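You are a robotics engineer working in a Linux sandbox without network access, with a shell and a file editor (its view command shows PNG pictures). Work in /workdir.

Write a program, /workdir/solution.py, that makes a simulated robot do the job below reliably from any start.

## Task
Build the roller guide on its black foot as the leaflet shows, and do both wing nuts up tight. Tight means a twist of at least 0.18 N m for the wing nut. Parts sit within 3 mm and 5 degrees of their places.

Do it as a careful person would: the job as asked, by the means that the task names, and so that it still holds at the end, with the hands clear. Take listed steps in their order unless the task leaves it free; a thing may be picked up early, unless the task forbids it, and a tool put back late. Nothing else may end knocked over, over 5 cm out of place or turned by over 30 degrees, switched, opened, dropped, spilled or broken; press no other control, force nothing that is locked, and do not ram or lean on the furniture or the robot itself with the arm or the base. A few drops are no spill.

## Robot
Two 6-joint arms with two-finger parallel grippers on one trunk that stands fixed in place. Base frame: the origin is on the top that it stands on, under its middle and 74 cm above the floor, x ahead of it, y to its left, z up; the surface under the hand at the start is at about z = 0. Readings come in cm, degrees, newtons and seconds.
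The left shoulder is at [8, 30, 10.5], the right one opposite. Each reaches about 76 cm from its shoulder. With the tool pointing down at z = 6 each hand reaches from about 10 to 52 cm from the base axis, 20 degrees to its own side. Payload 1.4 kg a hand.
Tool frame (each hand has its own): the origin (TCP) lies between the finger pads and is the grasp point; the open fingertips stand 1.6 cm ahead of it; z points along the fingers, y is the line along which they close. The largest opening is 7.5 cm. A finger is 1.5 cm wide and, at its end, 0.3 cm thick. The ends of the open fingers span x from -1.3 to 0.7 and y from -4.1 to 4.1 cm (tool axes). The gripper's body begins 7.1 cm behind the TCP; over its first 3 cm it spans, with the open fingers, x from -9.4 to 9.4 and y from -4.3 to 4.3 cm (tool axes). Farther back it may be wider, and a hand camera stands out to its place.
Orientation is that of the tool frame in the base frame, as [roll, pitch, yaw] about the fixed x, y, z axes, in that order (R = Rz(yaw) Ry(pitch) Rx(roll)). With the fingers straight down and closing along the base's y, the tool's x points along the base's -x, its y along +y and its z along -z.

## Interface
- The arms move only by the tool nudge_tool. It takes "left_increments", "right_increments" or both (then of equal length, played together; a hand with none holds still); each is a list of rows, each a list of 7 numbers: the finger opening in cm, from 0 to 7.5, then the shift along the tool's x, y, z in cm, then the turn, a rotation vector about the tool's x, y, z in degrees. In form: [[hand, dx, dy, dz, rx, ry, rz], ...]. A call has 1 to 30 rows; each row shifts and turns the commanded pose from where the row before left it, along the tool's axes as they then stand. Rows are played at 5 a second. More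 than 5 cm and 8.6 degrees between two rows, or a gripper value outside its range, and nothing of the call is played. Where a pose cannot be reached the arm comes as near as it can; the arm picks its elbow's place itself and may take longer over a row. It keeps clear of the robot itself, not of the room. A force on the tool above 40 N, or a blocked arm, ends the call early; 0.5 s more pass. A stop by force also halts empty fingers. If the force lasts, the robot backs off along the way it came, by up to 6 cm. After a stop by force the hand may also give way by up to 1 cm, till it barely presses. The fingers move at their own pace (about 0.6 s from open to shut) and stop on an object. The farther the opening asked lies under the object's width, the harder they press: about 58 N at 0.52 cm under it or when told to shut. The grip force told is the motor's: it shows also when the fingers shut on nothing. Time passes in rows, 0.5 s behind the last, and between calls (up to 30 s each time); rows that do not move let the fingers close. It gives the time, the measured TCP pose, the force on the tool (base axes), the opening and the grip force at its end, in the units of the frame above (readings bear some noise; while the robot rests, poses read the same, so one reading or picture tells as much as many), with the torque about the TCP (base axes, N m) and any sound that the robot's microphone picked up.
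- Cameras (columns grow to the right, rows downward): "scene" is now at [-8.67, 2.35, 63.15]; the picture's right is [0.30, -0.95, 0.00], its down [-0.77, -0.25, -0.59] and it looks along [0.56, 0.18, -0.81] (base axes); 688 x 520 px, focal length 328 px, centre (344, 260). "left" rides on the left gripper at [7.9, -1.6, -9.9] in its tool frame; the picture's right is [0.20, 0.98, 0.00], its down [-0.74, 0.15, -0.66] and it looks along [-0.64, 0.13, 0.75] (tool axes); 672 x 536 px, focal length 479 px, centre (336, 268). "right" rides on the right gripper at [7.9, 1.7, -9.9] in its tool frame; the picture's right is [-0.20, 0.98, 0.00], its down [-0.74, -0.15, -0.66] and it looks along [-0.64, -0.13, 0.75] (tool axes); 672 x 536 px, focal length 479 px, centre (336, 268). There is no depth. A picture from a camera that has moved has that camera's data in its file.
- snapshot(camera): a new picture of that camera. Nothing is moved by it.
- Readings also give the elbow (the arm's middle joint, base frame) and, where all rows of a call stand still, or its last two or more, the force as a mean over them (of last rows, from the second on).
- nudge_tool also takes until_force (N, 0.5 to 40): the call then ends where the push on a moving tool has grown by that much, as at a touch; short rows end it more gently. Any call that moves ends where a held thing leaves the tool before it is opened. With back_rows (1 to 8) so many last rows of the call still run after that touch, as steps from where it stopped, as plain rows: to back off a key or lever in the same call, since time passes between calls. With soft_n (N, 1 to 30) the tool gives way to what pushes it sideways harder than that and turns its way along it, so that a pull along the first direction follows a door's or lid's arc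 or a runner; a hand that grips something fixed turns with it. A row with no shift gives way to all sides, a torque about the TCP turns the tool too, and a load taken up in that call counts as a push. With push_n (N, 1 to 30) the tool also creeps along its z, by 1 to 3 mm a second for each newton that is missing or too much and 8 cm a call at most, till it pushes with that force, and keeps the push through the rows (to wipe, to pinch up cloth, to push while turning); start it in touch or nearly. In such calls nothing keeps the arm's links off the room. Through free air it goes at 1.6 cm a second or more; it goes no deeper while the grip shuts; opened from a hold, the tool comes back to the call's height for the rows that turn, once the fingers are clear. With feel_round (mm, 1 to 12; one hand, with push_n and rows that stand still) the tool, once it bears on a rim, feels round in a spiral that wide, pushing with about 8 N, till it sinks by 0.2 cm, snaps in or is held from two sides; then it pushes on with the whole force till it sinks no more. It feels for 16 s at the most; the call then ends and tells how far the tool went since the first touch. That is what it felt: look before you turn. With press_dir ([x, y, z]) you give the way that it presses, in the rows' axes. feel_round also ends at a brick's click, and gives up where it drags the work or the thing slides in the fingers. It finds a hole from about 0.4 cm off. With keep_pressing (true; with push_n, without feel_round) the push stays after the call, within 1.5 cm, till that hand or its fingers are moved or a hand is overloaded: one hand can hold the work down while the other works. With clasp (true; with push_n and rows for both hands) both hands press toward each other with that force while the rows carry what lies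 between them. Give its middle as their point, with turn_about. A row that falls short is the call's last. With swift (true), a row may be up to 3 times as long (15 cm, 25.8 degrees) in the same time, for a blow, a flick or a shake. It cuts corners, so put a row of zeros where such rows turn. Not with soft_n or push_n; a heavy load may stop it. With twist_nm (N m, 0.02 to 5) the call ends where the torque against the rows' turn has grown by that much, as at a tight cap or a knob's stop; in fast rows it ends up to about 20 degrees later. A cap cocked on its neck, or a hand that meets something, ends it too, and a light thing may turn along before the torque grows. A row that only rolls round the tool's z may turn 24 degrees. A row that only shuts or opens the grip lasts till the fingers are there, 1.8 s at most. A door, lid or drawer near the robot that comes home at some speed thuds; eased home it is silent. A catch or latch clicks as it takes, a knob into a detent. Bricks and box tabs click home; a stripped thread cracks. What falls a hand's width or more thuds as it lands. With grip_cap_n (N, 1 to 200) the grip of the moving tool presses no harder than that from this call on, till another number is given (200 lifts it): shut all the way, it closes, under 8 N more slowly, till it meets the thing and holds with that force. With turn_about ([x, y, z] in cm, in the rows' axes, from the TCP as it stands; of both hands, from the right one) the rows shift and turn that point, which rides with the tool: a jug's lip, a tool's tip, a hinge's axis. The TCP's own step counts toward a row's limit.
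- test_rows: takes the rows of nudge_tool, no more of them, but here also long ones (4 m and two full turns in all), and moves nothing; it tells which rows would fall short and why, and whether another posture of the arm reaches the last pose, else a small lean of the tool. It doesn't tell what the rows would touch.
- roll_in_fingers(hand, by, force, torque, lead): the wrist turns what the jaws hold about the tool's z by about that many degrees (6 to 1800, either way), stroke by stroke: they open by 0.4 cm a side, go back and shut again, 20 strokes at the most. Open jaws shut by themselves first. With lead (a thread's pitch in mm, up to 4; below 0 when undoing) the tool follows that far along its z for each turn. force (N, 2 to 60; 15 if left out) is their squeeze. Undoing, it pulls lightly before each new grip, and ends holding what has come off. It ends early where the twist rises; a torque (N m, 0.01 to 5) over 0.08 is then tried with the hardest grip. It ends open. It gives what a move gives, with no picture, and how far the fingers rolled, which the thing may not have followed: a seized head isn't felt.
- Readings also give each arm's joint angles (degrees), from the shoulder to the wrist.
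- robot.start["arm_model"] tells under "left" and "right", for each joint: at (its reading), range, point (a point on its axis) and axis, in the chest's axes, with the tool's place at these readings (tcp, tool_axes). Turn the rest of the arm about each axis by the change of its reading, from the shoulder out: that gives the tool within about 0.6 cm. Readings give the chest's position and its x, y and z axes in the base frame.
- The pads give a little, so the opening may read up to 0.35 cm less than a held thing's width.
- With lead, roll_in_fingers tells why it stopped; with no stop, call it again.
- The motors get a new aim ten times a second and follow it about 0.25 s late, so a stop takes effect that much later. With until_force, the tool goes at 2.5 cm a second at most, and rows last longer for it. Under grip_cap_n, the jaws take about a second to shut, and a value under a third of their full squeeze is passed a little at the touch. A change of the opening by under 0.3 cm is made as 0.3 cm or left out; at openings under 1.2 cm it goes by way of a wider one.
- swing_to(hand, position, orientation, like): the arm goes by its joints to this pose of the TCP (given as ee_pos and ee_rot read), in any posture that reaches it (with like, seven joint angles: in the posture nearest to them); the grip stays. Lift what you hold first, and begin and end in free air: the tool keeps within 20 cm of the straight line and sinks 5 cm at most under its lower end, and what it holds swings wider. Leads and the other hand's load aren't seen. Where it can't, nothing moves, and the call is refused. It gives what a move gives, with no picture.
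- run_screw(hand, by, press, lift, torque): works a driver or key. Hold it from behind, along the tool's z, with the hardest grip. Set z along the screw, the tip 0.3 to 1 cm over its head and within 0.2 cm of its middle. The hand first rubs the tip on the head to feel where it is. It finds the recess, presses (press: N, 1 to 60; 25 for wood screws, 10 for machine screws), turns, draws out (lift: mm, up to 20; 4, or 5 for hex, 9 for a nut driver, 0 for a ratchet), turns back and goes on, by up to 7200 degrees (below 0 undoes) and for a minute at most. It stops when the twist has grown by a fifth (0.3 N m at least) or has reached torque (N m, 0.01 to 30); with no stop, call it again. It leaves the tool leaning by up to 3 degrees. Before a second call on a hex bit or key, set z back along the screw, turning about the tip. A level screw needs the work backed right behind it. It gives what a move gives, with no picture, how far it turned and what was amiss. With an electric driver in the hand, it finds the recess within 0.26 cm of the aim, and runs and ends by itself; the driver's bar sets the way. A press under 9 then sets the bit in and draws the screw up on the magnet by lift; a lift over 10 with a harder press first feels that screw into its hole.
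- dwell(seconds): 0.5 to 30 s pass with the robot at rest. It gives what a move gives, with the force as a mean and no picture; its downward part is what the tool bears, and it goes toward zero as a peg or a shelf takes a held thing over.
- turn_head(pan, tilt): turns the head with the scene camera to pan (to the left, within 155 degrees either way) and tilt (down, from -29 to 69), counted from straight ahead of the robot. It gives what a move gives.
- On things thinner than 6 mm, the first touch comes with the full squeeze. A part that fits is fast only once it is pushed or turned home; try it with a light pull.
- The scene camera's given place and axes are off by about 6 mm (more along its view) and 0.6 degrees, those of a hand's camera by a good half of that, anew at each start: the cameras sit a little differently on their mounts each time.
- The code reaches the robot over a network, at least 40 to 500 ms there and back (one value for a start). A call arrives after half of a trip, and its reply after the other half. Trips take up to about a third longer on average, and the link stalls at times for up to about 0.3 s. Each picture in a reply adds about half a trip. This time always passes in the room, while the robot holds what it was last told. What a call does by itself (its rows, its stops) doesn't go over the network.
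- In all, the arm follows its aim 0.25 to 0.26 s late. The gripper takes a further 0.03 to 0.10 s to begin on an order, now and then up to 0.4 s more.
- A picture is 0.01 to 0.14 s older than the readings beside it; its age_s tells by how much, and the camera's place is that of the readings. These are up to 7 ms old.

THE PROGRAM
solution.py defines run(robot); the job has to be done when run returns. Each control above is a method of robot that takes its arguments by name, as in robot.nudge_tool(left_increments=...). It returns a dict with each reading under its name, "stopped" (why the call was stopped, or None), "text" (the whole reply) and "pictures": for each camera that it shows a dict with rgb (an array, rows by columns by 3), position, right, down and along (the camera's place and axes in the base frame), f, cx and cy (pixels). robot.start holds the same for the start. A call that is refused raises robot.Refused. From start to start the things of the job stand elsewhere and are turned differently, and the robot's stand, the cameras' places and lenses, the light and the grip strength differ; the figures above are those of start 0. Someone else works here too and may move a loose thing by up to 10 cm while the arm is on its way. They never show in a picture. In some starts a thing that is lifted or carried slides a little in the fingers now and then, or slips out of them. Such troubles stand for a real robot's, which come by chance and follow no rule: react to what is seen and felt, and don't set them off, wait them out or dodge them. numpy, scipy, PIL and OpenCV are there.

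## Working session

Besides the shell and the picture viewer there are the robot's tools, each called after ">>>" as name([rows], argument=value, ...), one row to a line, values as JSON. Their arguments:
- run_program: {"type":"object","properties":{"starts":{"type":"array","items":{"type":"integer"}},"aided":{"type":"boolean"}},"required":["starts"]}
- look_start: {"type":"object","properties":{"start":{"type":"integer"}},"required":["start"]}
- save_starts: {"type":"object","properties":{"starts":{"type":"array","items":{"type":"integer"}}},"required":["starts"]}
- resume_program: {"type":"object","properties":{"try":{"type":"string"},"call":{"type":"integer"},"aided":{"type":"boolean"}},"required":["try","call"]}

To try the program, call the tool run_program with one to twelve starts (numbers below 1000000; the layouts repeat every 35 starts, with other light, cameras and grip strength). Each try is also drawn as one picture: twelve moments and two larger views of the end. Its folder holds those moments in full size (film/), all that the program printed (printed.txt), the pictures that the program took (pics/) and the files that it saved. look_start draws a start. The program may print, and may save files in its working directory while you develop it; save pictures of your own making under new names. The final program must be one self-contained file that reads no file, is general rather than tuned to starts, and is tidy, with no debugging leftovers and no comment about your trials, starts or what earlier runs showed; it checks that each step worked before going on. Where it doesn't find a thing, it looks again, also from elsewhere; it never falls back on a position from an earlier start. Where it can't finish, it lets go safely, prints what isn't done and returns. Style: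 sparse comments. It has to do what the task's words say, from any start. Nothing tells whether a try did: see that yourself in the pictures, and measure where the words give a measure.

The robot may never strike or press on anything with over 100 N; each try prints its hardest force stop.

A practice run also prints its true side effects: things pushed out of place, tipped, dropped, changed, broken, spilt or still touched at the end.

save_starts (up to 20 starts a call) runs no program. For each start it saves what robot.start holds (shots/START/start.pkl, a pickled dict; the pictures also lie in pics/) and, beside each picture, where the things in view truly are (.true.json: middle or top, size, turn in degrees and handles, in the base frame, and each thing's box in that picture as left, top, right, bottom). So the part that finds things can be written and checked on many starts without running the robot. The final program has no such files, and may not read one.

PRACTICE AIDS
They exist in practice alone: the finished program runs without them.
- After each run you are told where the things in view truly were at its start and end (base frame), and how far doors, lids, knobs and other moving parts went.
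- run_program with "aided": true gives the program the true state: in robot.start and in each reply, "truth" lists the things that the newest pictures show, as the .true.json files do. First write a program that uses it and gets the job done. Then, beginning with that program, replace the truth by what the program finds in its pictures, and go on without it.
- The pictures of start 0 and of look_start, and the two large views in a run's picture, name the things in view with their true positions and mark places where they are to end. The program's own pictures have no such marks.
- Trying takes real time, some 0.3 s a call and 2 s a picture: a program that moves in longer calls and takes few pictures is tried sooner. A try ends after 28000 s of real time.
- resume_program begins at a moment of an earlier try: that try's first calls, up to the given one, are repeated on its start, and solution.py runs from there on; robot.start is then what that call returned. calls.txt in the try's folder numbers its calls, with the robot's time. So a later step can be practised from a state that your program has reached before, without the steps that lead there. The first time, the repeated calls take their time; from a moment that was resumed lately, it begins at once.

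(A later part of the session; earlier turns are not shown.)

```bash
cd /workdir; cat dev/src/a_base.py dev/src/b_shapes.py
```

```text
"""Builds the roller guide on its foot and tightens both wing nuts.

Lengths are in cm and angles in radians. Poses are 4 x 4 matrices in the base frame. One Kalman
filter holds the arms' kinematic errors, the hand cameras' mounts and the pose of every thing; it
is fed by fitting the things' outlines to the hand cameras' pictures.
"""
import contextlib
import itertools
from collections import namedtuple

import cv2
import numpy as np
from scipy.spatial import ConvexHull, KDTree
from scipy.spatial.transform import Rotation

DEG = np.pi / 180
X, Y, Z = np.eye(3)


class Setback(Exception):
    """A step did not work and may be tried again."""


class Lost(Setback):
    """A thing is not where it was thought to be."""


# ---------------------------------------------------------------- poses

def turn(vector):
    vector = np.asarray(vector, float)
    return Rotation.from_rotvec(vector.reshape(-1, 3)).as_matrix().reshape(vector.shape + (3,))


def turn_vector(R):
    return Rotation.from_matrix(R.reshape(-1, 3, 3)).as_rotvec().reshape(R.shape[:-1])


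def frame(place=(0, 0, 0), R=np.eye(3)):
    place = np.asarray(place, float)
    T = np.zeros(np.broadcast_shapes(place.shape[:-1], R.shape[:-2]) + (4, 4))
    T[..., :3, :3], T[..., :3, 3], T[..., 3, 3] = R, place, 1
    return T


def hinge(axis, angle):
    """Pose that turns about coordinate axis 0, 1 or 2."""
    i, j = (axis + 1) % 3, (axis + 2) % 3
    T = np.zeros(np.shape(angle) + (4, 4)) + np.eye(4)
    T[..., i, i] = T[..., j, j] = np.cos(angle)
    T[..., j, i], T[..., i, j] = np.sin(angle), -np.sin(angle)
    return T


def inverse(T):
    R = np.swapaxes(T[..., :3, :3], -1, -2)
    return frame(-(R @ T[..., :3, 3:])[..., 0], R)


def small(d):
    """Pose of a six-vector: shift, then rotation vector."""
    return frame(d[..., :3], turn(d[..., 3:]))


def gap(A, B):
    """The six-vector d with A = B @ small(d)."""
    D = inverse(B) @ A
    return np.concatenate([D[..., :3, 3], turn_vector(D[..., :3, :3])], -1)


def apply(T, points):
    return points @ np.swapaxes(T[..., :3, :3], -1, -2) + T[..., None, :3, 3]


def standing(x, y, z=0.0, yaw=0.0):
    return frame((x, y, z)) @ hinge(2, yaw)


def raised(T, height):
    return frame(np.multiply.outer(height, Z)) @ T


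def heading(T):
    return np.arctan2(T[..., 1, 0], T[..., 0, 0])


def tool_yaw(T):
    """The yaw of a tool with level jaws, as pointing takes it."""
    return np.arctan2(-T[..., 0, 1], T[..., 1, 1])


def tool_pitch(T):
    """How far the fingers of a tool with level jaws are swung from straight down."""
    return np.arctan2(-T[..., 2, 0], -T[..., 2, 2])


def nearest_twin(T, like):
    """Of a pose and the one turned by half a turn, the one more like another."""
    return T if T[:3, 0] @ like[:3, 0] > 0 else T @ hinge(2, np.pi)


def lean(T):
    return np.arccos(np.clip(T[..., 2, 2], -1, 1))


def pointing(yaw, pitch):
    """Tool orientation with level jaws, the fingers swung from straight down toward yaw."""
    return hinge(2, yaw) @ hinge(1, np.pi - np.asarray(pitch))


def wrap(angle, period=2 * np.pi):
    return (angle + period / 2) % period - period / 2


def norm(v):
    return np.linalg.norm(v, axis=-1)


def unit(v):
    return v / np.maximum(norm(v), 1e-9)[..., None]


# ---------------------------------------------------------------- shapes

class Solid:
    """A convex solid."""

    def __init__(self, *corners):
        self.corners = np.vstack(corners).astype(float)
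        self.hull = ConvexHull(self.corners)
        self.planes = np.unique(self.hull.equations.round(5), axis=0)

    def distance(self, points):
        return (points @ self.planes[:, :3].T + self.planes[:, 3]).max(-1)

    def hides(self, points, eye, grow=-0.04):
        """Whether the solid lies between the eye and each point."""
        at_eye = self.planes[:, :3] @ eye + self.planes[:, 3] - grow
        rate = (points - eye) @ self.planes[:, :3].T
        crossing = -at_eye / np.where(np.abs(rate) < 1e-9, 1e-9, rate)
        enter = np.where(rate < 0, crossing, 0).max(1)
        return enter < np.where(rate >= 0, crossing, 1).min(1).clip(max=1)

    def edges(self):
        """Each edge as its two ends and the normals of its two faces."""
        hull = self.hull
        for face, others in enumerate(hull.neighbors):
            for k, other in enumerate(others):
                normals = hull.equations[[face, other], :3]
                if other > face and normals[0] @ normals[1] < 0.9999:
                    yield (*self.corners[np.delete(hull.simplices[face], k)], *normals)

    def skin(self, spacing):
        """Points spread over the surface."""
        points = []
        for a, b, c in self.corners[self.hull.simplices]:
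            n = int(max(norm(b - a), norm(c - a), norm(c - b)) / spacing * 1.5) + 1
            u, v = np.array([(i, j) for i in range(n + 1) for j in range(n + 1 - i)]).T / n
            points.append(a + np.outer(u, b - a) + np.outer(v, c - a))
        points = np.vstack(points)
        return points[np.unique((points / spacing).round(), axis=0, return_index=True)[1]]


def circle(radius, z, x=0.0, y=0.0, sides=32):
    a = np.arange(sides) * 2 * np.pi / sides
    return np.c_[x + radius * np.cos(a), y + radius * np.sin(a), np.full(sides, z)]


def rod(radius, low, high, x=0.0, y=0.0, chamfer=0.0, sides=32):
    rings = [(radius, low + chamfer), (radius, high - chamfer)]
    if chamfer:
        rings += [(radius - chamfer, low), (radius - chamfer, high)]
    return Solid(*(circle(r, z, x, y, sides) for r, z in rings))


def slab(length, width, low, high, corner=0.3):
    ring = circle(corner, 0, sides=16) @ turn(np.pi / 16 * Z) / np.cos(np.pi / 16)
    ring += np.sign(ring) * (length / 2 - corner, width / 2 - corner, 0)
    return Solid(ring + low * Z, ring + high * Z)


def box(xs, ys, zs):
    return Solid(list(itertools.product(xs, ys, zs)))


class Shape:
    """Convex solids plus rims, each as (circle, 1, -1 or 0 as it faces up, down or outward)."""

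    def __init__(self, solids, rims=(), step=0.25, spacing=0.4):
        self.solids = solids
        self.corners = np.vstack([s.corners for s in solids])
        self.middle = (self.corners.min(0) + self.corners.max(0)) / 2
        self.radius = norm(self.corners - self.middle).max()
        self.skin = np.vstack([s.skin(spacing) for s in solids])
        pieces = [(*edge, 0) for s in solids for edge in s.edges()]
        for ring, side in rims:
            for a, b in zip(ring, np.roll(ring, -1, 0)):
                out = unit(np.cross(b - a, Z))
                pieces.append((a, b, side * Z, out, 1) if side else (a, b, out, np.sign(a[2] - self.middle[2]) * Z, 1))
        rows = []
        for a, b, n, m, rim in pieces:
            count = int(norm(b - a) / step) + 1
            rows += [np.r_[a + (b - a) * (i + 0.5) / count, (b - a) / count, n, m, rim]
                     for i in range(count)]
        rows = np.array(rows)
        self.points, self.spans, self.left, self.right = np.split(rows[:, :12], 4, 1)
        self.rim = rows[:, 12] > 0
        self.sharp = ((self.left * self.right).sum(1) < 0.5) & ~self.rim

    def outline(self, eye):
        """The edges seen from an eye: points, spans, outward directions, how plain, and which are borders."""
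        sight = unit(eye - self.points)
        left, right = (sight * self.left).sum(1), (sight * self.right).sum(1)
        border = (left * right < 0) & ~self.rim
        shown = border | (self.sharp & (left > 0) & (right > 0)) | (self.rim & (left > 0.2))
        for solid in self.solids:
            shown[shown] = ~solid.hides(self.points[shown], eye)
        outward = np.where(self.rim[:, None], -self.right, self.left + self.right)
        plain = np.where(border | self.rim, 1.0, 0.4)
        return self.points[shown], self.spans[shown], outward[shown], plain[shown], border[shown]


def tube(radius, height, chamfer, bands=()):
    return Shape([rod(radius, 0, height, chamfer=chamfer, sides=40)], [(circle(radius, z), 0) for z in bands])


def wing(side):
    profile = [(0.7, 0.02), (0.48, 0.88), (0.91, 1.61), (1.36, 1.68), (1.6, 1.45), (1.41, 0.65)]
    return Solid([(side * x, y, z) for x, z in profile for y in (-0.15, 0.15)])


def leaflet(depth):
    """The leaflet's corners, from the middle of its lower edge, and their copies that far behind."""
    return [(x + back, y, z) for x, z in ((0, 0), (15.3, 26.4)) for y in (-21.4, 21.4) for back in (0, depth)]


def finger(side, opening):
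    """A finger's solids, from sections: z, the back and front x, the inner y and the outer ones."""
    sections = [(1.45, -0.48, 0.57, 0.01, 0.25, 0.28), (0.55, -1.38, 0.57, 0.01, 0.05, 0.45),
                (-1.25, -2.95, 0.58, 0.09, 0.1, 0.76), (-4.68, -5.83, 0.59, 0.3, 1.2, 2.19),
                (-5.6, -8.8, 0.6, 0.3, 2.7, 2.6), (-7.1, -8.8, 0.6, 0.3, 2.7, 2.6)]
    rings = [[(x, side * (opening / 2 + y), z) for x, y in
              ((back, inner), (front, inner), (back, outer_back), (front, outer_front))]
             for z, back, front, inner, outer_back, outer_front in sections]
    return [Solid(a, b) for a, b in zip(rings, rings[1:])]


OPEN = 7.5
FOOT_TOP, STUD_TOP = 1.6, 6.7
SOCKETS, STUDS = (-3.6, 0.0, 3.6), (-6.3, 6.3)
STAND_HOLES, BOARD_PEGS, TRAY_PEGS = (-4.5, 0.0, 4.5), (-5.0, 0.0, 5.0), (-2.5, 2.5)

SHAPES = {
    "foot": Shape(
        [slab(18, 8, 0, FOOT_TOP, 0.5)]
        + [rod(0.3, FOOT_TOP - 0.2, STUD_TOP, x, chamfer=0.1, sides=20) for x in STUDS],
        [(circle(r, FOOT_TOP, x, sides=24), 1) for x in SOCKETS for r in (0.44, 0.75)]
        + [(circle(0.35, FOOT_TOP, x, y, 12), 1) for x in (-7.9, 7.9) for y in (-2.9, 2.9)], 0.4),
    "axle": tube(0.4, 5.4, 0.1),
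    "washer": tube(1.192, 0.3, 0.05),
    "bush": tube(0.7, 2.8, 0.08),
    "roller": tube(1.6, 2.6, 0.075, (0.3, 2.3)),
    "spacer": tube(0.65, 3.2, 0.04),
    "rail": Shape(
        [slab(14.8, 3.8, 0, 0.3), slab(14.4, 3.0, 0.1, 1.2, 0.6)],
        [(circle(0.45, 1.2, x, sides=20), 1) for x in SOCKETS]
        + [(circle(0.35, 1.2, x, sides=20), 1) for x in STUDS], 0.4),
    "nut": Shape([Solid(circle(0.72, 0), circle(0.58, 0.9)), wing(1), wing(-1)],
                 [(circle(0.33, 0.9, sides=20), 1)], 0.15, 0.3),
    "stand": Shape([slab(14, 4.4, 0, 2.2, 0.4)], step=0.5, spacing=0.7),
    "board": Shape([slab(15, 12, 0, 0.8)] + [rod(0.75, 0.6, 1.7, x, -3, sides=16) for x in BOARD_PEGS]
                   + [rod(0.28, 0.6, 1.8, x, 3, sides=12) for x in BOARD_PEGS], step=0.5, spacing=0.7),
    "tray": Shape([slab(10, 4.4, 0, 0.8)] + [rod(0.22, 0.6, 1.8, x, sides=12) for x in TRAY_PEGS],
                  step=0.5, spacing=0.7),
    "leaflet": Shape([Solid(leaflet(0.2))], step=1.0, spacing=1.2),
    "jaws": Shape(finger(-1, OPEN)[:3] + finger(1, OPEN)[:3], step=0.1),
}
FINGERS = {side: finger(side, 0) for side in (-1, 1)}
```

```bash
cd /workdir; cat dev/src/c_belief.py dev/src/d_arm.py
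```

```text
# ---------------------------------------------------------------- estimation

class Belief:
    """Mean and covariance of all that is estimated."""

    def __init__(self):
        self.mean, self.cov, self.spare = np.zeros(0), np.zeros((0, 0)), []

    def add(self, sigmas):
        n = len(self.mean)
        self.mean = np.pad(self.mean, (0, len(sigmas)))
        self.cov = np.pad(self.cov, (0, len(sigmas)))
        part = slice(n, len(self.mean))
        self.loosen(part, sigmas)
        return part

    def loosen(self, part, sigmas):
        self.cov[part, part] += np.diag(np.square(sigmas))

    def fade(self, part, kept, sigmas):
        """Keep a share of a part and make up the rest with fresh noise."""
        kept = np.ones(len(sigmas)) * kept
        self.mean[part] *= kept
        self.cov[part] *= kept[:, None]
        self.cov[:, part] *= kept
        self.loosen(part, np.sqrt(1 - kept ** 2) * sigmas)

    def linearised(self, pose_of):
        """A pose that depends on the state, and its derivative."""
        n = len(self.mean)
        poses = pose_of(self.mean + np.vstack([np.zeros(n), 1e-5 * np.eye(n)]))
        return poses[0], gap(poses[1:], poses[0]).T / 1e-5

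    def spread(self, pose_of):
        pose, H = self.linearised(pose_of)
        return pose, H @ self.cov @ H.T

    def update(self, pose_of, fit):
        prior = self.mean
        for _ in range(3):
            pose, H = self.linearised(pose_of)
            PH = self.cov @ H.T
            gain = PH @ np.linalg.inv(np.eye(6) + fit.information @ H @ PH)
            miss = H @ (self.mean - prior) - gap(pose, fit.pose)
            self.mean = prior + gain @ (fit.pull + fit.information @ miss)
        self.cov = self.cov - gain @ fit.information @ PH.T
        self.cov = (self.cov + self.cov.T) / 2

    def redefine(self, part, pose_of):
        """Let a part stand for the error of another pose; gives that pose."""
        pose, H = self.linearised(pose_of)
        G = np.eye(len(self.mean))
        G[part] = H
        self.cov = G @ self.cov @ G.T
        self.mean[part] = 0
        return pose


class Body:
    """A thing with its pose in the frame of its holder: the table (None), an arm or another thing."""

    def __init__(self, belief, kind, pose, sigmas, holder=None, trust=0.0):
        self.belief, self.kind, self.trust = belief, kind, trust
        self.failures, self.turned, self.tight, self.tested = 0, 0.0, False, False
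        self.width = self.seat = None
        self.part = belief.spare.pop() if belief.spare else belief.add(np.zeros(6))
        self.reset(pose, sigmas, holder)

    @property
    def shape(self):
        return SHAPES[self.kind]

    def local(self, state=None):
        state = self.belief.mean if state is None else state
        return self.origin @ small(state[..., self.part])

    def pose(self, state=None):
        return self.holder.pose(state) @ self.local(state) if self.holder else self.local(state)

    def middle(self):
        return apply(self.pose(), self.shape.middle[None])[0]

    def hand_to(self, holder):
        self.origin = self.belief.redefine(self.part, lambda state: inverse(holder.pose(state)) @ self.pose(state)
                                           if holder else self.pose(state))
        self.holder = holder

    def reframe(self, change):
        """Describe the same thing in another frame in which it looks alike."""
        self.origin = self.belief.redefine(self.part, lambda state: self.local(state) @ change)

    def reset(self, pose, sigmas, holder=None):
        self.origin, self.holder = pose, holder
        self.belief.fade(self.part, 0, np.zeros(6))
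        self.loosen(sigmas)

    def noise(self, sigmas):
        """The covariance of shifts and turns that are told in the holder's axes, one by one or as rows."""
        local = self.local()
        pivot = frame(PAD if isinstance(self.holder, Kinematics) else local[:3, 3])
        rows = np.diag(sigmas) if np.ndim(sigmas) == 1 else sigmas
        root = gap(pivot @ small(1e-3 * rows) @ inverse(pivot) @ local, local) / 1e-3
        return root.T @ root

    def loosen(self, sigmas):
        self.belief.cov[self.part, self.part] += self.noise(sigmas)


def slack(across, up=0.01, tilt=0.1, yaw=0.0):
    """Uncertainty of a standing thing, with the angles in degrees."""
    return np.array([across, across, up, tilt * DEG, tilt * DEG, yaw * DEG])


# ---------------------------------------------------------------- pictures

SEARCH_TOLERANCES = (7.0, 3.5, 1.8)


def sample(image, pixels):
    flat = np.asarray(pixels, np.float32).reshape(len(pixels), -1, 2)
    values = cv2.remap(image, flat, None, cv2.INTER_LINEAR, borderMode=cv2.BORDER_REPLICATE)
    return values.reshape(pixels.shape[:-1] + image.shape[2:])


class Picture:
    def __init__(self, data):
        axes = np.array([data["right"], data["down"], data["along"]]).T
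        self.pose = frame(data["position"], turn(turn_vector(axes)))
        self.focal, self.centre = data["f"], np.array([data["cx"], data["cy"]]) - 0.5
        self.rgb = np.asarray(data["rgb"], np.float32)[..., :3]
        self.size = np.array(self.rgb.shape[1::-1])
        smooth = cv2.GaussianBlur(self.rgb, (0, 0), 0.8)
        self.slopes = [cv2.Sobel(smooth, -1, dx, 1 - dx, ksize=1, scale=0.5) for dx in (1, 0)]
        level = cv2.GaussianBlur(smooth.mean(2), (0, 0), 3)
        self.faint = 1.0 + 0.008 * level
        log = np.log(smooth + 6)
        self.colour = np.dstack([log[..., 0] - log[..., 1], log[..., 2] - log[..., 1], log[..., 1]])
        self.wood = self.wood_colour()
        self.edge_maps, self.tints = {}, {}

    def wood_colour(self):
        """Log colour (red and blue over green, and green) of the table in this light."""
        pixels = np.mgrid[:self.size[0]:4, :self.size[1]:4].reshape(2, -1).T
        colours = self.colour[pixels[:, 1], pixels[:, 0]]
        red, blue, light = colours.T
        woody = (red - blue > 0.1) & (red < 0.22) & (blue > -0.3) & (light > 4.3)
        near = norm(self.on_plane(pixels, 0) - (25, 0, 0)) < 40
        for chosen in (woody & near, woody):
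            if chosen.sum() > 300:
                return np.median(colours[chosen], 0)
        return np.array([0.08, -0.15, 5.1])

    def tint(self, name):
        """How well each pixel has a colour, from 0 to 1."""
        if name in self.tints:
            return self.tints[name]
        red, blue, light = np.moveaxis(self.colour - self.wood, -1, 0)
        margins = {"orange": lambda: np.minimum(red - 0.19, -blue - 0.05),
                   "gold": lambda: np.minimum(-blue - 0.13, 0.27 - red),
                   "blue": lambda: blue - red - 0.5,
                   "black": lambda: np.minimum(0.5 - blue + red, np.minimum(-light - 0.3, blue) / 2),
                   "grey": lambda: np.minimum(0.55 - blue + red, np.minimum(0.16 - red, blue + 0.18))}
        return self.tints.setdefault(name, np.clip(0.5 + 10 * margins[name](), 0, 1).astype(np.float32))

    def edge_map(self, tolerance):
        """Nearness to an edge, for eight directions of its normal."""
        if tolerance not in self.edge_maps:
            gx, gy = self.slopes
            xx, yy, xy = (gx * gx).sum(2), (gy * gy).sum(2), (gx * gy).sum(2)
            strength = np.sqrt(np.hypot(xx - yy, 2 * xy)) / self.faint
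            angle = np.arctan2(2 * xy, xx - yy) / 2
            u, v = np.meshgrid(*map(np.arange, self.size))
            here, step = np.dstack([u, v]), np.dstack([np.cos(angle), np.sin(angle)])
            crest = (strength > 1.2) & (strength >= np.maximum(sample(strength, here + step),
                                                               sample(strength, here - step)))
            maps = []
            for k in range(8):
                edges = crest & (np.abs(wrap(angle - k * np.pi / 8, np.pi)) < 0.3)
                maps.append(cv2.distanceTransform((~edges).astype(np.uint8), cv2.DIST_L2, 3))
            for t in SEARCH_TOLERANCES:
                near = np.exp(-np.square(np.minimum(maps, 50) / t))
                self.edge_maps[t] = near - 0.5 * near.mean(0)
        return self.edge_maps[tolerance]

    def on_plane(self, pixels, height):
        """Where rays meet a level plane, going by the camera's given pose."""
        rays = self.rays(pixels) @ self.pose[:3, :3].T
        return self.pose[:3, 3] + rays * (height - self.pose[2, 3]) / np.minimum(rays[..., 2:], -0.01)

    def project(self, points):
        """Pixels of points in the camera's frame."""
        return self.centre + self.focal * points[..., :2] / np.maximum(points[..., 2:], 0.5)

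    def rays(self, pixels):
        flat = (np.asarray(pixels) - self.centre) / self.focal
        return np.concatenate([flat, np.ones_like(flat[..., :1])], -1)

    def inside(self, pixels, margin=3):
        return np.all((pixels > margin) & (pixels < self.size - 1 - margin), -1)

    def contrast(self, pixels, normals):
        """Strength of an edge across each normal, 1 being just noticeable."""
        gx, gy = (sample(slope, pixels) for slope in self.slopes)
        nx, ny = normals[..., :1], normals[..., 1:]
        across, along = norm(gx * nx + gy * ny), norm(gy * nx - gx * ny)
        return np.maximum(across - 0.8 * along, 0) / sample(self.faint, pixels)

    def find_edges(self, outline, reach, tint=None):
        """Distance along each normal to the likeliest edge, and its strength. At a border the tint should end."""
        steps, normals = np.arange(-reach - 1, reach + 1.01, 0.5), outline.normals[:, None]
        lines = outline.pixels[:, None] + normals * steps[:, None]
        strength = sum(self.contrast(lines + k * normals[..., ::-1] * (1, -1), normals) for k in (-1, 0, 1)) / 3
        a, b, c = strength[:, :-2], strength[:, 1:-1], strength[:, 2:]
        merit = np.sqrt(b) * np.exp(-(steps[1:-1] / reach) ** 2) * (b > a) * (b >= c)
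        if tint is not None:
            drop = sample(tint, lines - 2 * normals) - sample(tint, lines + 2 * normals)
            merit *= 1 + 4 * outline.border[:, None] * drop[:, 1:-1].clip(0)
        best = np.arange(len(lines)), merit.argmax(1)
        a, b, c = a[best], b[best], c[best]
        distance = steps[1:-1][best[1]] + 0.25 * (a - c) / np.minimum(a - 2 * b + c, -1e-6)
        return distance.clip(-reach - 1, reach + 1), b * (merit[best] > 0)


class Outline:
    """What the camera can see of a shape at a pose in the camera's frame."""

    def __init__(self, picture, shape, pose, screens):
        self.picture = picture
        points, spans, outward, plain, border = shape.outline(inverse(pose)[:3, 3])
        seen = apply(pose, points)
        pixels = picture.project(seen)
        along = picture.project(apply(pose, points + 0.01 * spans)) - pixels
        weights = 100 * norm(along) * plain
        shown = picture.inside(pixels) & (seen[:, 2] > 2)
        for solid, to_solid in screens:
            shown[shown] = ~solid.hides(apply(to_solid, seen[shown]), to_solid[:3, 3], 0.03)
        self.share = weights[shown].sum() / max(weights.sum(), 1e-9)
        normals = unit(along)[:, ::-1] * (1, -1)
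        out = picture.project(apply(pose, points + 0.01 * outward)) - pixels
        normals *= np.where((normals * out).sum(1) < 0, -1, 1)[:, None]
        self.points, self.spans, self.pixels = points[shown], spans[shown], pixels[shown]
        self.normals, self.weights, self.border = normals[shown], weights[shown], border[shown]
        self.length = self.weights.sum()

    def offsets(self, poses):
        moved = self.picture.project(apply(poses, self.points)) - self.pixels
        return (moved * self.normals).sum(-1)

    def agreement(self):
        distance, strength = self.picture.find_edges(self, 2.0)
        hit = np.exp(-(distance / 1.6) ** 2) * np.clip(strength - 0.3, 0, 1)
        return hit @ self.weights / self.length


def search(picture, shape, expected, cov, tint, rng, count=4000):
    """The likeliest poses, with their merits, among those that a covariance allows."""
    outline = Outline(picture, shape, expected, [])
    if outline.length < 30:
        return []
    chosen = np.searchsorted(np.cumsum(outline.weights), (np.arange(64) + 0.5) / 64 * outline.length)
    points, spans = outline.points[chosen], outline.spans[chosen]
    inner = shape.skin[rng.integers(len(shape.skin), size=16)]
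    values, vectors = np.linalg.eigh(cov)
    root = vectors * np.sqrt(values.clip(0))
    J = outline.offsets(expected @ small(1e-3 * root.T)).T[chosen] / 1e-3
    _, motions, basis = np.linalg.svd(J / 8, full_matrices=False)
    root = root @ basis.T
    tries = 1.4 * rng.standard_normal((count, 6)) * (motions > 1)
    for tolerance in SEARCH_TOLERANCES:
        poses = expected @ small(tries @ root.T)
        pixels = picture.project(apply(poses, points))
        along = picture.project(apply(poses, points + spans)) - pixels
        bins = np.round(np.arctan2(along[..., 0], -along[..., 1]) / np.pi * 8).astype(int) % 8
        u, v = np.moveaxis(pixels.round().clip(0, picture.size - 1).astype(int), -1, 0)
        edges = np.where(picture.inside(pixels), picture.edge_map(tolerance)[bins, v, u], 0.2).mean(1)
        colour = sample(tint, picture.project(apply(poses, inner))).mean(1)
        merits = edges * (0.3 + np.minimum(colour, 0.7)) - 0.004 * (tries ** 2).sum(1)
        order = np.argsort(-merits)
        best = []
        while len(order) and len(best) < 16:
            best.append(order[0])
            order = order[norm((tries[order] - tries[order[0]]) * motions) > tolerance]
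        jitter = np.minimum(0.6 * tolerance / (motions + 1e-6), 0.7) * (motions > 0.5)
        tries = np.repeat(tries[best], count // 64, 0)
        tries += jitter * rng.standard_normal(tries.shape)
    return [(merits[i], poses[i]) for i in best[:3]]


class Fit:
    """A shape's pose in the camera's frame, drawn from a guess toward the picture's edges."""

    def __init__(self, picture, shape, expected, cov, screens, guess=None, tint=None, reaches=(5, 3, 2)):
        shift = np.zeros(6) if guess is None else gap(guess, expected)
        self.pose, self.score, self.length, self.share, self.surprise = expected, 0.0, 0.0, 0.0, 0.0
        steps = small(1e-4 * np.eye(6))
        for reach in reaches:
            pose = expected @ small(shift)
            outline = Outline(picture, shape, pose, screens)
            if outline.length < 30:
                return
            distance, strength = picture.find_edges(outline, reach, tint)
            trust = outline.weights * np.clip(strength / 2 - 0.25, 0, 1)
            trust *= min(1 / 6, 120 / outline.length) / max(0.7, reach / 4) ** 2
            # A seventh unknown lets the whole outline swell, as blur and glare make it do.
            J = np.c_[outline.offsets(pose @ steps).T / 1e-4, np.ones(len(trust))]
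            wanted = distance + J[:, :6] @ shift
            wide = np.diag(np.full(7, 0.3 ** 2))
            wide[:6, :6] = cov
            answer = np.r_[shift, 0]
            for scale in (reach / 1.5, reach / 2.5, reach / 3.5):
                weights = trust / (1 + ((wanted - J @ answer) / scale) ** 2)
                info = J.T @ (J * weights[:, None])
                answer = wide @ np.linalg.solve(np.eye(7) + info @ wide, J.T @ (weights * wanted))
            shift = answer[:6]
        self.pose = expected @ small(shift)
        self.information = info[:6, :6] - np.outer(info[6, :6], info[6, :6]) / (info[6, 6] + 0.3 ** -2)
        self.pull = J[:, :6].T @ (weights * (wanted - J @ answer))
        self.surprise = np.sqrt(max(shift @ self.pull, 0))
        outline = Outline(picture, shape, self.pose, screens)
        self.length, self.share = outline.length, outline.share
        self.score = outline.agreement() if outline.length >= 30 else 0.0


# ---------------------------------------------------------------- arms

JOINT_AXES = (2, 1, 1, 1, 0, 2)
FRICTION_LAG = np.array([0.3, 0.62, 0.65, 0.62, 0.58, 0.42]) * DEG
BACKLASH = np.array([0.07, 0.04, 0.04, 0.06, 0.06, 0.08]) * DEG
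STIFFNESS = np.array([8000, 8000, 8000, 1000, 1000, 1000])  # N cm for each radian
HIGH = np.array([0, -32, 78, 99, 0, 0]) * DEG
PARKED = np.array([115, 10, 60, 90, 0, 0]) * DEG
MOUNT_ERROR = np.array([0.25, 0.25, 0.4, 0.35 * DEG, 0.35 * DEG, 0.35 * DEG])


def link_errors():
    sigmas = np.tile([0.03, 0.03, 0.03, 0.1 * DEG, 0.1 * DEG, 0.1 * DEG], (6, 1))
    sigmas[0] = 1.0, 1.0, 0.7, 0.4 * DEG, 0.4 * DEG, 0
    sigmas[range(6), np.add(JOINT_AXES, 3)] = np.array([1.0, 1.0, 1.5, 3.0, 1.5, 4.0]) * DEG
    return sigmas.ravel()


class Kinematics:
    """One arm, its joints counted from the upright stretched posture, and its estimated errors."""

    def __init__(self, start, name, belief):
        self.name, self.belief, self.shyness = name, belief, 0.5
        model = start["arm_model"][name]
        used = [i for i, axis in enumerate(model["axis"]) if any(axis)]
        chest = np.array(start["chest position"])
        points, axes = np.array(model["point"])[used] + chest, np.array(model["axis"])[used]
        tool = frame(model["tcp"] + chest, turn(turn_vector(np.array(model["tool_axes"]).T)))
        points[4] = points[5] = points[4] + axes[4] * ((points[5] - points[4]) @ axes[4])
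        self.base = points[0]
        shoulder = points[1] - points[0]
        lengths = norm(np.diff(points, axis=0))[1:]
        self.links = np.array([self.base, (norm(shoulder[:2]), 0, shoulder[2]), *np.outer(lengths, Z),
                               -apply(inverse(tool), points[4:5])[0]])
        now = self.joints(tool)
        signs = np.sign([T[:3, k] @ axis for T, k, axis in zip(self.chain(now), JOINT_AXES, axes)])
        ends = (np.array(model["range"])[used].T - np.array(model["at"])[used]) * DEG * signs + now
        self.low, self.high = ends.min(0), ends.max(0)
        self.low[4], self.high[4] = -78 * DEG, 78 * DEG
        self.errors = belief.add(link_errors())
        self.sag = belief.add(np.array([0.3, 0.4, 0.3, 0.3]) * DEG)
        self.lash = belief.add(BACKLASH)
        self.mount = belief.add(MOUNT_ERROR)
        self.nominal_mount = inverse(self.read_pose(start)) @ Picture(start["pictures"][name]).pose

    def read_pose(self, reply):
        turned = Rotation.from_euler("xyz", reply[self.name + "_ee_rot"], degrees=True)
        return frame(reply[self.name + "_ee_pos"], turned.as_matrix())

    def chain(self, q, errors=None):
        """Poses of the six joints and of the tool."""
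        poses, T = [], np.eye(4)
        for i, axis in enumerate(JOINT_AXES):
            T = T @ frame(self.links[i])
            if errors is not None:
                T = T @ errors[..., i, :, :]
            T = T @ hinge(axis, q[..., i])
            poses.append(T)
        return poses + [T @ frame(self.links[6])]

    def nominal(self, q):
        return self.chain(q)[-1]

    def true(self, q, state=None):
        state = self.belief.mean if state is None else state
        upper, fore, wrist = np.moveaxis(np.cumsum(q[..., 1:4], -1), -1, 0)
        loads = np.stack([np.sin(upper) + np.sin(fore), np.sin(fore) + 0.3 * np.sin(wrist),
                          np.sin(wrist) * np.cos(q[..., 4]), np.cos(wrist) * np.sin(q[..., 4])], -1)
        bent = np.pad(state[..., self.sag] * loads, [(0, 0)] * (max(q.ndim, state.ndim) - 1) + [(1, 1)])
        errors = small(state[..., self.errors].reshape(state.shape[:-1] + (6, 6)))
        return self.chain(q + bent + state[..., self.lash], errors)[-1]

    def camera_mount(self, state=None):
        state = self.belief.mean if state is None else state
        return self.nominal_mount @ small(state[..., self.mount])

    def joints(self, T):
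        """Joint angles for a nominal tool pose; the elbow is straight where it is out of reach."""
        R = T[..., :3, :3]
        wrist = T[..., :3, 3] - R @ self.links[6] - self.base
        azimuth = np.arctan2(wrist[..., 1], wrist[..., 0])
        M = hinge(2, -azimuth)[..., :3, :3] @ R
        slope = np.arctan2(M[..., 0, 2], M[..., 2, 2]) % (2 * np.pi)
        a, b, c = self.links[2:5, 2]
        out = norm(wrist[..., :2]) - self.links[1, 0] - c * np.sin(slope)
        up = wrist[..., 2] - self.links[1, 2] - c * np.cos(slope)
        elbow = np.arccos(np.clip((out ** 2 + up ** 2 - a * a - b * b) / (2 * a * b), -1, 1))
        shoulder = np.arctan2(out, up) - np.arctan2(b * np.sin(elbow), a + b * np.cos(elbow))
        return np.stack([azimuth, shoulder, elbow, slope - shoulder - elbow,
                         np.arcsin(np.clip(-M[..., 1, 2], -1, 1)),
                         np.arctan2(M[..., 1, 0], M[..., 1, 1])], -1)

    def reach(self, T, rounds=3):
        """Joint readings at which the tool truly has this pose."""
        q = self.joints(T)
        for _ in range(rounds):
            q = self.joints(T @ inverse(self.true(q)) @ self.nominal(q))
        return q

    def room(self, q):
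        """Angle left to the nearest end of a joint's range, a stretched elbow counting as one."""
        low = np.maximum(self.low, np.where(np.arange(6) == 2, 10 * DEG, -np.inf))
        return np.minimum(q - low, self.high - q).min(-1)

    def rates(self, q, points):
        """Where points of the tool are, and how they move with each joint."""
        places = apply(self.true(q + np.vstack([np.zeros(6), 1e-4 * np.eye(6)])), points)
        return places[0], np.moveaxis(places[1:] - places[0], 0, -1) / 1e-4

    def lowered(self, q, points, height):
        """The posture in which the shoulder alone has brought points of the tool to a height."""
        q = q.copy()
        for _ in range(2):
            places, rates = self.rates(q, points)
            q[1] += (height - places[:, 2].mean()) / rates[:, 2, 1].mean()
        return q
```

```bash
cd /workdir; cat dev/src/e_motion.py dev/src/f_view.py dev/src/g_space.py
```

```text
class Arm(Kinematics):
    """Moves one arm, keeping track of its measured joints (q) and its commanded ones (aim)."""

    def __init__(self, robot, name, belief):
        super().__init__(robot.start, name, belief)
        self.robot, self.grip = robot, OPEN
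        self.load = self.aim = self.commanded = self.twin = None
        self.q = self.joints(self.read_pose(robot.start))
        self.note(robot.start)

    def note(self, reply):
        before, self.q = self.q, self.joints(self.read_pose(reply))
        self.belief.fade(self.lash, np.exp(-np.abs(self.q - before) / (3 * DEG)), BACKLASH)
        self.opening = reply[self.name + "_width"]
        self.force = np.array(reply.get(self.name + "_mean force", reply[self.name + "_contact_force"]))
        self.torque = np.array(reply[self.name + "_wrist_torque"])
        self.angles = reply[self.name + "_joint angles"]
        short = next((key for key in reply if "out of reach" in key), None)
        self.stopped = reply["stopped"] or short
        self.shyness = min(self.shyness + 0.3 * bool(short), 1.4)
        if self.stopped and self.twin:
            self.twin.aim = None

    def pose(self, state=None):
        return self.true(self.q, state)

    def regain(self):
        """Command the present pose by name, as a stop of either arm leaves the command unknown. False if refused."""
        self.aim, self.commanded = self.q, self.nominal(self.q)
        turned = Rotation.from_matrix(self.commanded[:3, :3]).as_euler("xyz", degrees=True)
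        try:
            self.note(self.robot.swing_to(hand=self.name, position=self.commanded[:3, 3].tolist(),
                                          orientation=turned.tolist(), like=list(self.angles)))
        except self.robot.Refused:
            return False
        return not self.stopped

    def relax(self):
        """Command the present posture, so that the arm pushes on nothing."""
        self.play([self.q])

    def play(self, aims, grip=None):
        """Play a row for each aim, and more where a step is too long. False if it was stopped."""
        known = self.aim is not None or self.regain()
        self.grip = self.grip if grip is None else grip
        steps = [self.aim]
        for aim in aims:
            step = gap(self.nominal(aim), self.nominal(steps[-1]))
            count = int(max(norm(step[:3]) / 4.6, norm(step[3:]) / (8.2 * DEG))) + 1
            steps += list(np.linspace(steps[-1], aim, count + 1)[1:])
        rows, units = [], np.repeat([1, DEG], 3)
        for pose in self.nominal(np.array(steps[1:])):
            # The robot takes two decimals; what is rounded off goes into the next row.
            rows.append(np.r_[self.grip, gap(pose, self.commanded) / units].round(2))
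            self.commanded = self.commanded @ small(rows[-1][1:] * units)
        self.aim = None
        for chunk in np.array_split(rows, (len(rows) + 29) // 30):
            self.note(self.robot.nudge_tool(**{self.name + "_increments": chunk.tolist()}))
            if self.stopped:
                return False
        self.aim = steps[-1] if known else None
        return True

    def parked(self):
        return abs(self.q[0]) > PARKED[0] - 5 * DEG

    def set_grip(self, grip):
        return self.play([self.q if self.aim is None else self.aim], grip)

    def lead(self, path):
        """The aims that make the joints run along a path in spite of their friction."""
        earlier = np.vstack([self.q] * 3 + [path])[:len(path)]
        return path + FRICTION_LAG * np.tanh((path - earlier) / (0.2 * DEG))

    def paced(self, path, pace):
        """A path cut into rows of at most so many cm, easing in and out."""
        path = np.vstack([self.q, path])
        steps = gap(self.nominal(path[1:]), self.nominal(path[:-1]))
        rows = np.max([norm(steps[:, :3]) / pace, norm(steps[:, 3:]) / (7 * DEG),
                       np.abs(np.diff(path[:, 1:3], axis=0)).max(1) / (5 * DEG)], 0)
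        times = np.r_[0, np.cumsum(rows + 1e-9)]
        speeds = np.ones(int(times[-1]) + 3)
        speeds[[0, -2, -1]] = 0.5, 0.6, 0.25
        marks = np.cumsum(speeds) / speeds.sum() * times[-1]
        return np.stack([np.interp(marks, times, joint) for joint in path.T], 1)

    def follow(self, path, pace, grip=None):
        """Go along a path and come to rest."""
        aims = self.lead(self.paced(path, pace))
        return self.play([*aims, aims[-1], aims[-1]], grip)

    def line(self, *poses):
        """The joint path that takes the tool straight from pose to pose."""
        points = []
        for a, b in zip((self.pose(), *poses), poses):
            points.append(a @ small(np.outer(np.linspace(0, 1, 9)[1:], gap(b, a))))
        return self.reach(np.concatenate(points))

    def edge_to(self, q, ways=np.array([1, 1, 1, -1, 1, 1])):
        """Bring joints to their places with a run-up, each its own way, so that their lag is known."""
        run_up, lead = ways * DEG, ways * FRICTION_LAG
        return self.play([q - run_up - lead] * 2 + [q - share * run_up + lead for share in (0.6, 0.3, 0.1, 0, 0)])

    def aim_at(self, points, goals, tolerance):
        """Work the wrist till the shoulder alone would bring points of the tool down on their goals. False if in vain."""
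        used = slice(3, 5 if len(points) == 1 else 6)
        for attempt in range(9):
            places, rates = self.rates(self.lowered(self.q, points, goals[0, 2]), points)
            both = np.concatenate([rates, (goals - places)[..., None]], -1)
            both = (both - both[:, :, 1:2] * both[:, 2:] / both[:, 2:, 1:2])[:, :2]
            rates, miss = both[..., :6], both[..., 6]
            say('   aim', miss.ravel() * 10)
            if norm(miss).max() < tolerance * (1 + attempt ** 2 / 32):
                return True
            step = np.zeros(6)
            step[used] = np.linalg.lstsq(np.vstack(rates)[:, used], miss.ravel(), rcond=None)[0]
            step[np.abs(step) * np.linalg.norm(rates, axis=1).max(0) < 0.6 * tolerance] = 0
            self.edge_to(self.q + step.clip(-4 * DEG, 4 * DEG), np.sign(step))
        self.aim = None
        return False

    def pushing(self, path, point, force):
        """How far the aims must lie beyond a path for a point of the tool to push with a force."""
        places = apply(self.true(path[:, None] + np.vstack([np.zeros(6), 1e-4 * np.eye(6)])), point[None])[..., 0, :]
        return ((places[:, 1:] - places[:, :1]) @ force[..., None])[..., 0] / 1e-4 / STIFFNESS

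    def stir(self, q, point, sideways):
        """Press a point of the tool lightly down while a sideways force goes round once."""
        forces = np.vstack([circle(sideways, 0, sides=8)[np.arange(10) % 8], np.zeros((2, 3))]) - 3 * Z
        self.play(q + FRICTION_LAG * np.eye(6)[1] + self.pushing(q[None], point, forces))


# ---------------------------------------------------------------- seeing

TINTS = {"foot": "black", "axle": "grey", "washer": "gold", "bush": "orange", "roller": "orange",
         "spacer": "grey", "rail": "grey", "nut": "grey", "stand": "blue", "board": "blue", "tray": "blue",
         "jaws": "black", "leaflet": "grey"}
GUESSED, SURE = 0.01, 3.0
PLATE = box((-9.6, 1.0), (-6.8, 6.8), (-9.3, -6.6))


class View(Picture):
    """A hand camera's picture, with the arm's posture."""

    def __init__(self, reply, arm):
        super().__init__(reply["pictures"][arm.name])
        self.arm, self.q, self.opening = arm, arm.q, arm.opening

    def camera(self, state=None):
        return self.arm.true(self.q, state) @ self.arm.camera_mount(state)

    def relative(self, body):
        """The body's pose in the camera's frame, as a function of the state."""
        if body.holder is self.arm:
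            return lambda state: inverse(self.arm.camera_mount(state)) @ body.local(state)
        return lambda state: inverse(self.camera(state)) @ body.pose(state)

    def jaw(self, side, state=None):
        return inverse(self.arm.camera_mount(state)) @ frame(side * self.opening / 2 * Y)

    def gripper(self):
        """The gripper's solids, each with the camera's pose in its frame."""
        return [(PLATE, self.arm.camera_mount())] + [(solid, inverse(self.jaw(side)))
                                                     for side in FINGERS for solid in FINGERS[side]]

    def screens(self, body, bodies):
        """The solids that may hide a body."""
        if body.kind == "jaws":
            return []
        screens, state = self.gripper(), self.arm.belief.mean
        middle = apply(self.relative(body)(state), body.shape.middle[None])[0]
        to_camera = inverse(self.camera())
        for other in bodies:
            if other is not body and other.trust > GUESSED:
                pose = self.relative(other)(state) if other.holder is self.arm else to_camera @ other.pose()
                centre = apply(pose, other.shape.middle[None])[0]
                nearest = middle * np.clip(centre @ middle / (middle @ middle), 0, 1)
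                if norm(centre - nearest) < body.shape.radius + other.shape.radius:
                    screens += [(solid, inverse(pose)) for solid in other.shape.solids]
        return screens

    def measure(self, body, bodies, drift=np.zeros(6)):
        """The best fit of a body around its expected pose, from which it may have drifted."""
        expected, cov = body.belief.spread(self.relative(body))
        cov = cov + body.noise(drift)
        screens = self.screens(body, bodies)
        outline = Outline(self, body.shape, expected, [])
        guesses = [expected]
        if outline.length > 30:
            J = outline.offsets(expected @ small(1e-4 * np.eye(6))).T / 1e-4
            if np.average(((J @ cov) * J).sum(1), weights=outline.weights) > 2.0 ** 2:
                guesses += self.candidates(body, expected, cov)
        fits = [Fit(self, body.shape, expected, cov, screens, guess, self.tint(TINTS[body.kind])) for guess in guesses]
        return max(fits, key=lambda fit: fit.score * min(1, fit.length / 150) - 0.004 * fit.surprise ** 2)

    def candidates(self, body, expected, cov):
        rng, tint = np.random.default_rng(0), self.tint(TINTS[body.kind])
        yaws, count = [0.0], 4000
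        if cov[5, 5] > (25 * DEG) ** 2:
            yaws, count = np.arange(-90, 90, 15) * DEG, 1500
            narrow = np.diag([1, 1, 1, 1, 1, 6 * DEG / np.sqrt(cov[5, 5])])
            cov = narrow @ cov @ narrow
        found = []
        for yaw in yaws:
            back = np.kron(np.eye(2), turn(-yaw * Z))
            found += search(self, body.shape, expected @ hinge(2, yaw), back @ cov @ back.T, tint, rng, count)
        return [pose for _, pose in sorted(found, key=lambda entry: -entry[0])[:4]]


# ---------------------------------------------------------------- room to move

HAND = [box((-10.0, 1.2), (-5.2, 5.2), (-12.5, -6.7)), rod(3.6, -20, -9, -4.45, sides=12)]
CAMERA = Solid(list(itertools.product((-1.9, 1.9), (-1.9, 1.9), (-3.0, 0.4))))
STALK = box((0, 7.9), (-2.8, 2.8), (-13.5, -10.0))
ARM_BASE = [box((-3.8, 3.8), (-10, 10), (0, 0.5)), rod(4, 0, 10.5, sides=12)]
POLE = [rod(5.5, 0, 0.8, sides=12), Solid(circle(3.3, 0, sides=12), circle(3.3, 50, -16, sides=12))]
TRUNK = POLE[0].skin(1.5)
COLUMN = np.vstack([solid.skin(1.5) for solid in ARM_BASE + [rod(4.5, 10, 40, sides=12)]])
BACKDROP = np.vstack([Solid(leaflet(0), [(18, y, 0) for y in (-21.4, 21.4)]).skin(1.2),
                      np.mgrid[17:18, -80:81:3, 0:52:3].reshape(3, -1).T])
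PAD = np.array([0.05, 0, 1.2])
SNUG = 0.8
# The robot keeps balls on the hand (x, y, z, radius) off capsules on itself (two ends, radius).
GUARD_FINGER = np.array([(-0.1, 0.05, 0.5, 1.8), (0.2, 1.85, -5.1, 1.8)])
GUARD_HAND = np.array([(-3.6, -2.3, -4.8, 4.9), (-3.6, 2.3, -4.8, 4.9), (-8.2, -5.3, -6.2, 2.3), (-8.2, 5.3, -6.2, 2.3),
                       (-2.6, 0, -10, 5.3), (-4.6, 0, -8.4, 6.2), (-4.4, 0, -18.4, 4.8)])
GUARD_POLE = [((3, 0, 2.8), (-12.7, 0, 39.3), 1.3), ((-0.6, 0, 0), (-0.6, 0, -1), 5.5)]
GUARD_BASE = [((-0.2, 0, -6.4), (-0.2, 0, 4.3), 4.9), ((0.4, -7.6, -3.4), (0.4, 7.6, -3.4), 3.2)]
GUARD_UPPER_ARM = [((-0.7, 0, -1.4), (-0.1, 0, 1.5), 3.6), ((-0.1, 0, 1.5), (-4.2, 0, 25.7), 3.7)]


def finger_corners(opening):
    return np.vstack([solid.corners + side * opening / 2 * Y for side in FINGERS for solid in FINGERS[side]]
                     + [(0, side * opening / 2, 1.6) for side in FINGERS])


def hand_corners(arm, opening):
    return np.vstack([finger_corners(opening), apply(arm.nominal_mount, CAMERA.corners)]
                     + [solid.corners for solid in HAND])


def limbs(arm, q):
    """Middles of balls, 5 cm in radius, that cover the upper arm and then the forearm and wrist."""
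    chain = arm.chain(q)
    shoulder, elbow, wrist, knuckle = (T[..., None, :3, 3] for T in chain[1:5])
    shares = np.linspace(0, 1, 7)[:, None]
    return np.concatenate([shoulder + shares * (elbow - shoulder), elbow + shares * (wrist - elbow), knuckle,
                           apply(chain[4], -6 * X[None])], -2)


def arm_clouds(arm, q, opening):
    """Clouds of points whose hulls cover an arm from its base plate to its finger tips."""
    tool, balls = arm.true(q), limbs(arm, q)
    ball = 5 * unit(np.array(list(itertools.product((-1, 0, 1), repeat=3))))
    hand = [solid.corners + side * opening / 2 * Y for side in FINGERS for solid in FINGERS[side]]
    hand += [solid.corners for solid in HAND + [STALK]] + [apply(arm.nominal_mount, CAMERA.corners)]
    return ([solid.corners + arm.base * (1, 1, 0) for solid in ARM_BASE] + [apply(tool, points) for points in hand]
            + [np.vstack([a + ball, b + ball]) for a, b in zip(balls, balls[1:])])


def self_gap(arm, q, opening):
    """For each posture, how far the arm is from where the robot would stop it as too near to itself."""
    def nearest(points, radii, capsules):
        gaps = []
        for a, b, radius in capsules:
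            span, off = np.subtract(b, a), points - a
            gaps.append(norm(off - np.clip(off @ span / (span @ span), 0, 1)[..., None] * span) - radius - radii)
        return np.min(gaps, (0, -1))

    chain, camera = arm.chain(q), arm.nominal_mount[:3, 3] * (1.1, 1.2, 1.08)
    fingers = GUARD_FINGER + (0, opening / 2, 0, 0.35 * (1 - opening / OPEN))
    hand = np.vstack([fingers, fingers * (1, -1, 1, 1), GUARD_HAND, np.r_[camera, 2.2]])
    balls = np.concatenate([apply(chain[6], hand[:, :3]), apply(chain[4], np.array([(-7.7, 0, 1.9)]))], -2)
    radii = np.r_[hand[:, 3], 3.3]
    return np.min([nearest(balls, radii, GUARD_POLE), nearest(limbs(arm, q)[..., 7:14, :], 4.5, GUARD_POLE),
                   nearest(balls - arm.base, radii, GUARD_BASE), nearest(balls - arm.base * (1, -1, 1), radii, GUARD_BASE),
                   nearest(apply(inverse(chain[1]), balls), radii, GUARD_UPPER_ARM)], 0) - arm.shyness


def hand_distance(arm, points, opening):
    """Distance from the hand to points in the tool's frame; the fingers may come nearer than the rest."""
    mirrored = points.copy()
    mirrored[..., 1] = np.abs(points[..., 1]) - opening / 2
    return np.min([solid.distance(mirrored) + 0.65 for solid in FINGERS[1]]
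                  + [solid.distance(points) for solid in HAND + [STALK]]
                  + [CAMERA.distance(apply(inverse(arm.nominal_mount), points))], 0)


def clearance(arm, q, opening, obstacles):
    """For each posture, the least gap between the arm and the table, itself or the obstacles' points."""
    tools, balls, corners = arm.true(q), limbs(arm, q)[:, 4:], hand_corners(arm, opening)
    gaps = np.min([apply(tools, corners[corners[:, 2] < -4])[..., 2].min(1), balls[..., 2].min(1) - 6,
                   self_gap(arm, q, opening)], 0)
    tall = KDTree(obstacles[obstacles[:, 2] > 4])
    for k, tool in enumerate(tools):
        points = apply(inverse(tool), obstacles)
        points = points[norm(points - (-2, 0, -9)) < 17]
        gaps[k] = hand_distance(arm, points, opening).min(initial=gaps[k])
        gaps[k] = min(gaps[k], tall.query(balls[k])[0].min() - 5)
    return gaps


def route(arm, start, goal, opening, obstacles, height=8.0):
    """A joint path to a posture that rises over all that stands on the table."""
    t = np.linspace(0, 1, 41)[1:, None]
    across = np.clip((t - 0.15) / 0.7, 0, 1)
    bump = np.sin(np.pi / 2 * np.clip(np.minimum(t, 1 - t) / 0.25, 0, 1))
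    straight = start + (goal - start) * across ** 2 * (3 - 2 * across)
    corners = hand_corners(arm, opening)
    if arm.load:
        corners = np.vstack([corners, apply(arm.load.local(), arm.load.shape.corners)])
    ends = np.array([start, goal])
    places, room = arm.true(ends)[:, :2, 3], clearance(arm, ends, opening, obstacles)
    best, best_margin = straight, -np.inf
    detours = itertools.product((0, 4, 8, 13, 20, 30, 45), (0, 20, 45))
    for lift, fold in sorted(detours, key=lambda detour: detour[0] + 1.2 * detour[1]):
        path = straight + bump * DEG * np.array([0, -lift - 0.8 * fold, fold, -0.5 * fold, 0, 0])
        path = path.clip(np.minimum(arm.low + DEG, ends.min(0)), np.maximum(arm.high - DEG, ends.max(0)))
        tools = arm.true(path)
        away = norm(tools[:, None, :2, 3] - places)
        wrists = apply(inverse(arm.chain(path)[0]) @ arm.chain(path)[4], np.zeros((1, 3)))[..., 0]
        margin = (apply(tools, corners)[..., 2].min(1) - np.minimum(height, 2.5 * away.min(1))).min()
        margin -= 99 * (wrists.min() < 5)
        if margin > best_margin:
            wanted = np.minimum(1.5, (room - 0.3 + 0.2 * away).min(1))
            margin = min(margin, (clearance(arm, path[::2], opening, obstacles) - wanted[::2]).min())
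        if margin > best_margin:
            best, best_margin = path, margin
        if margin >= 0:
            break
    return best, best_margin
```

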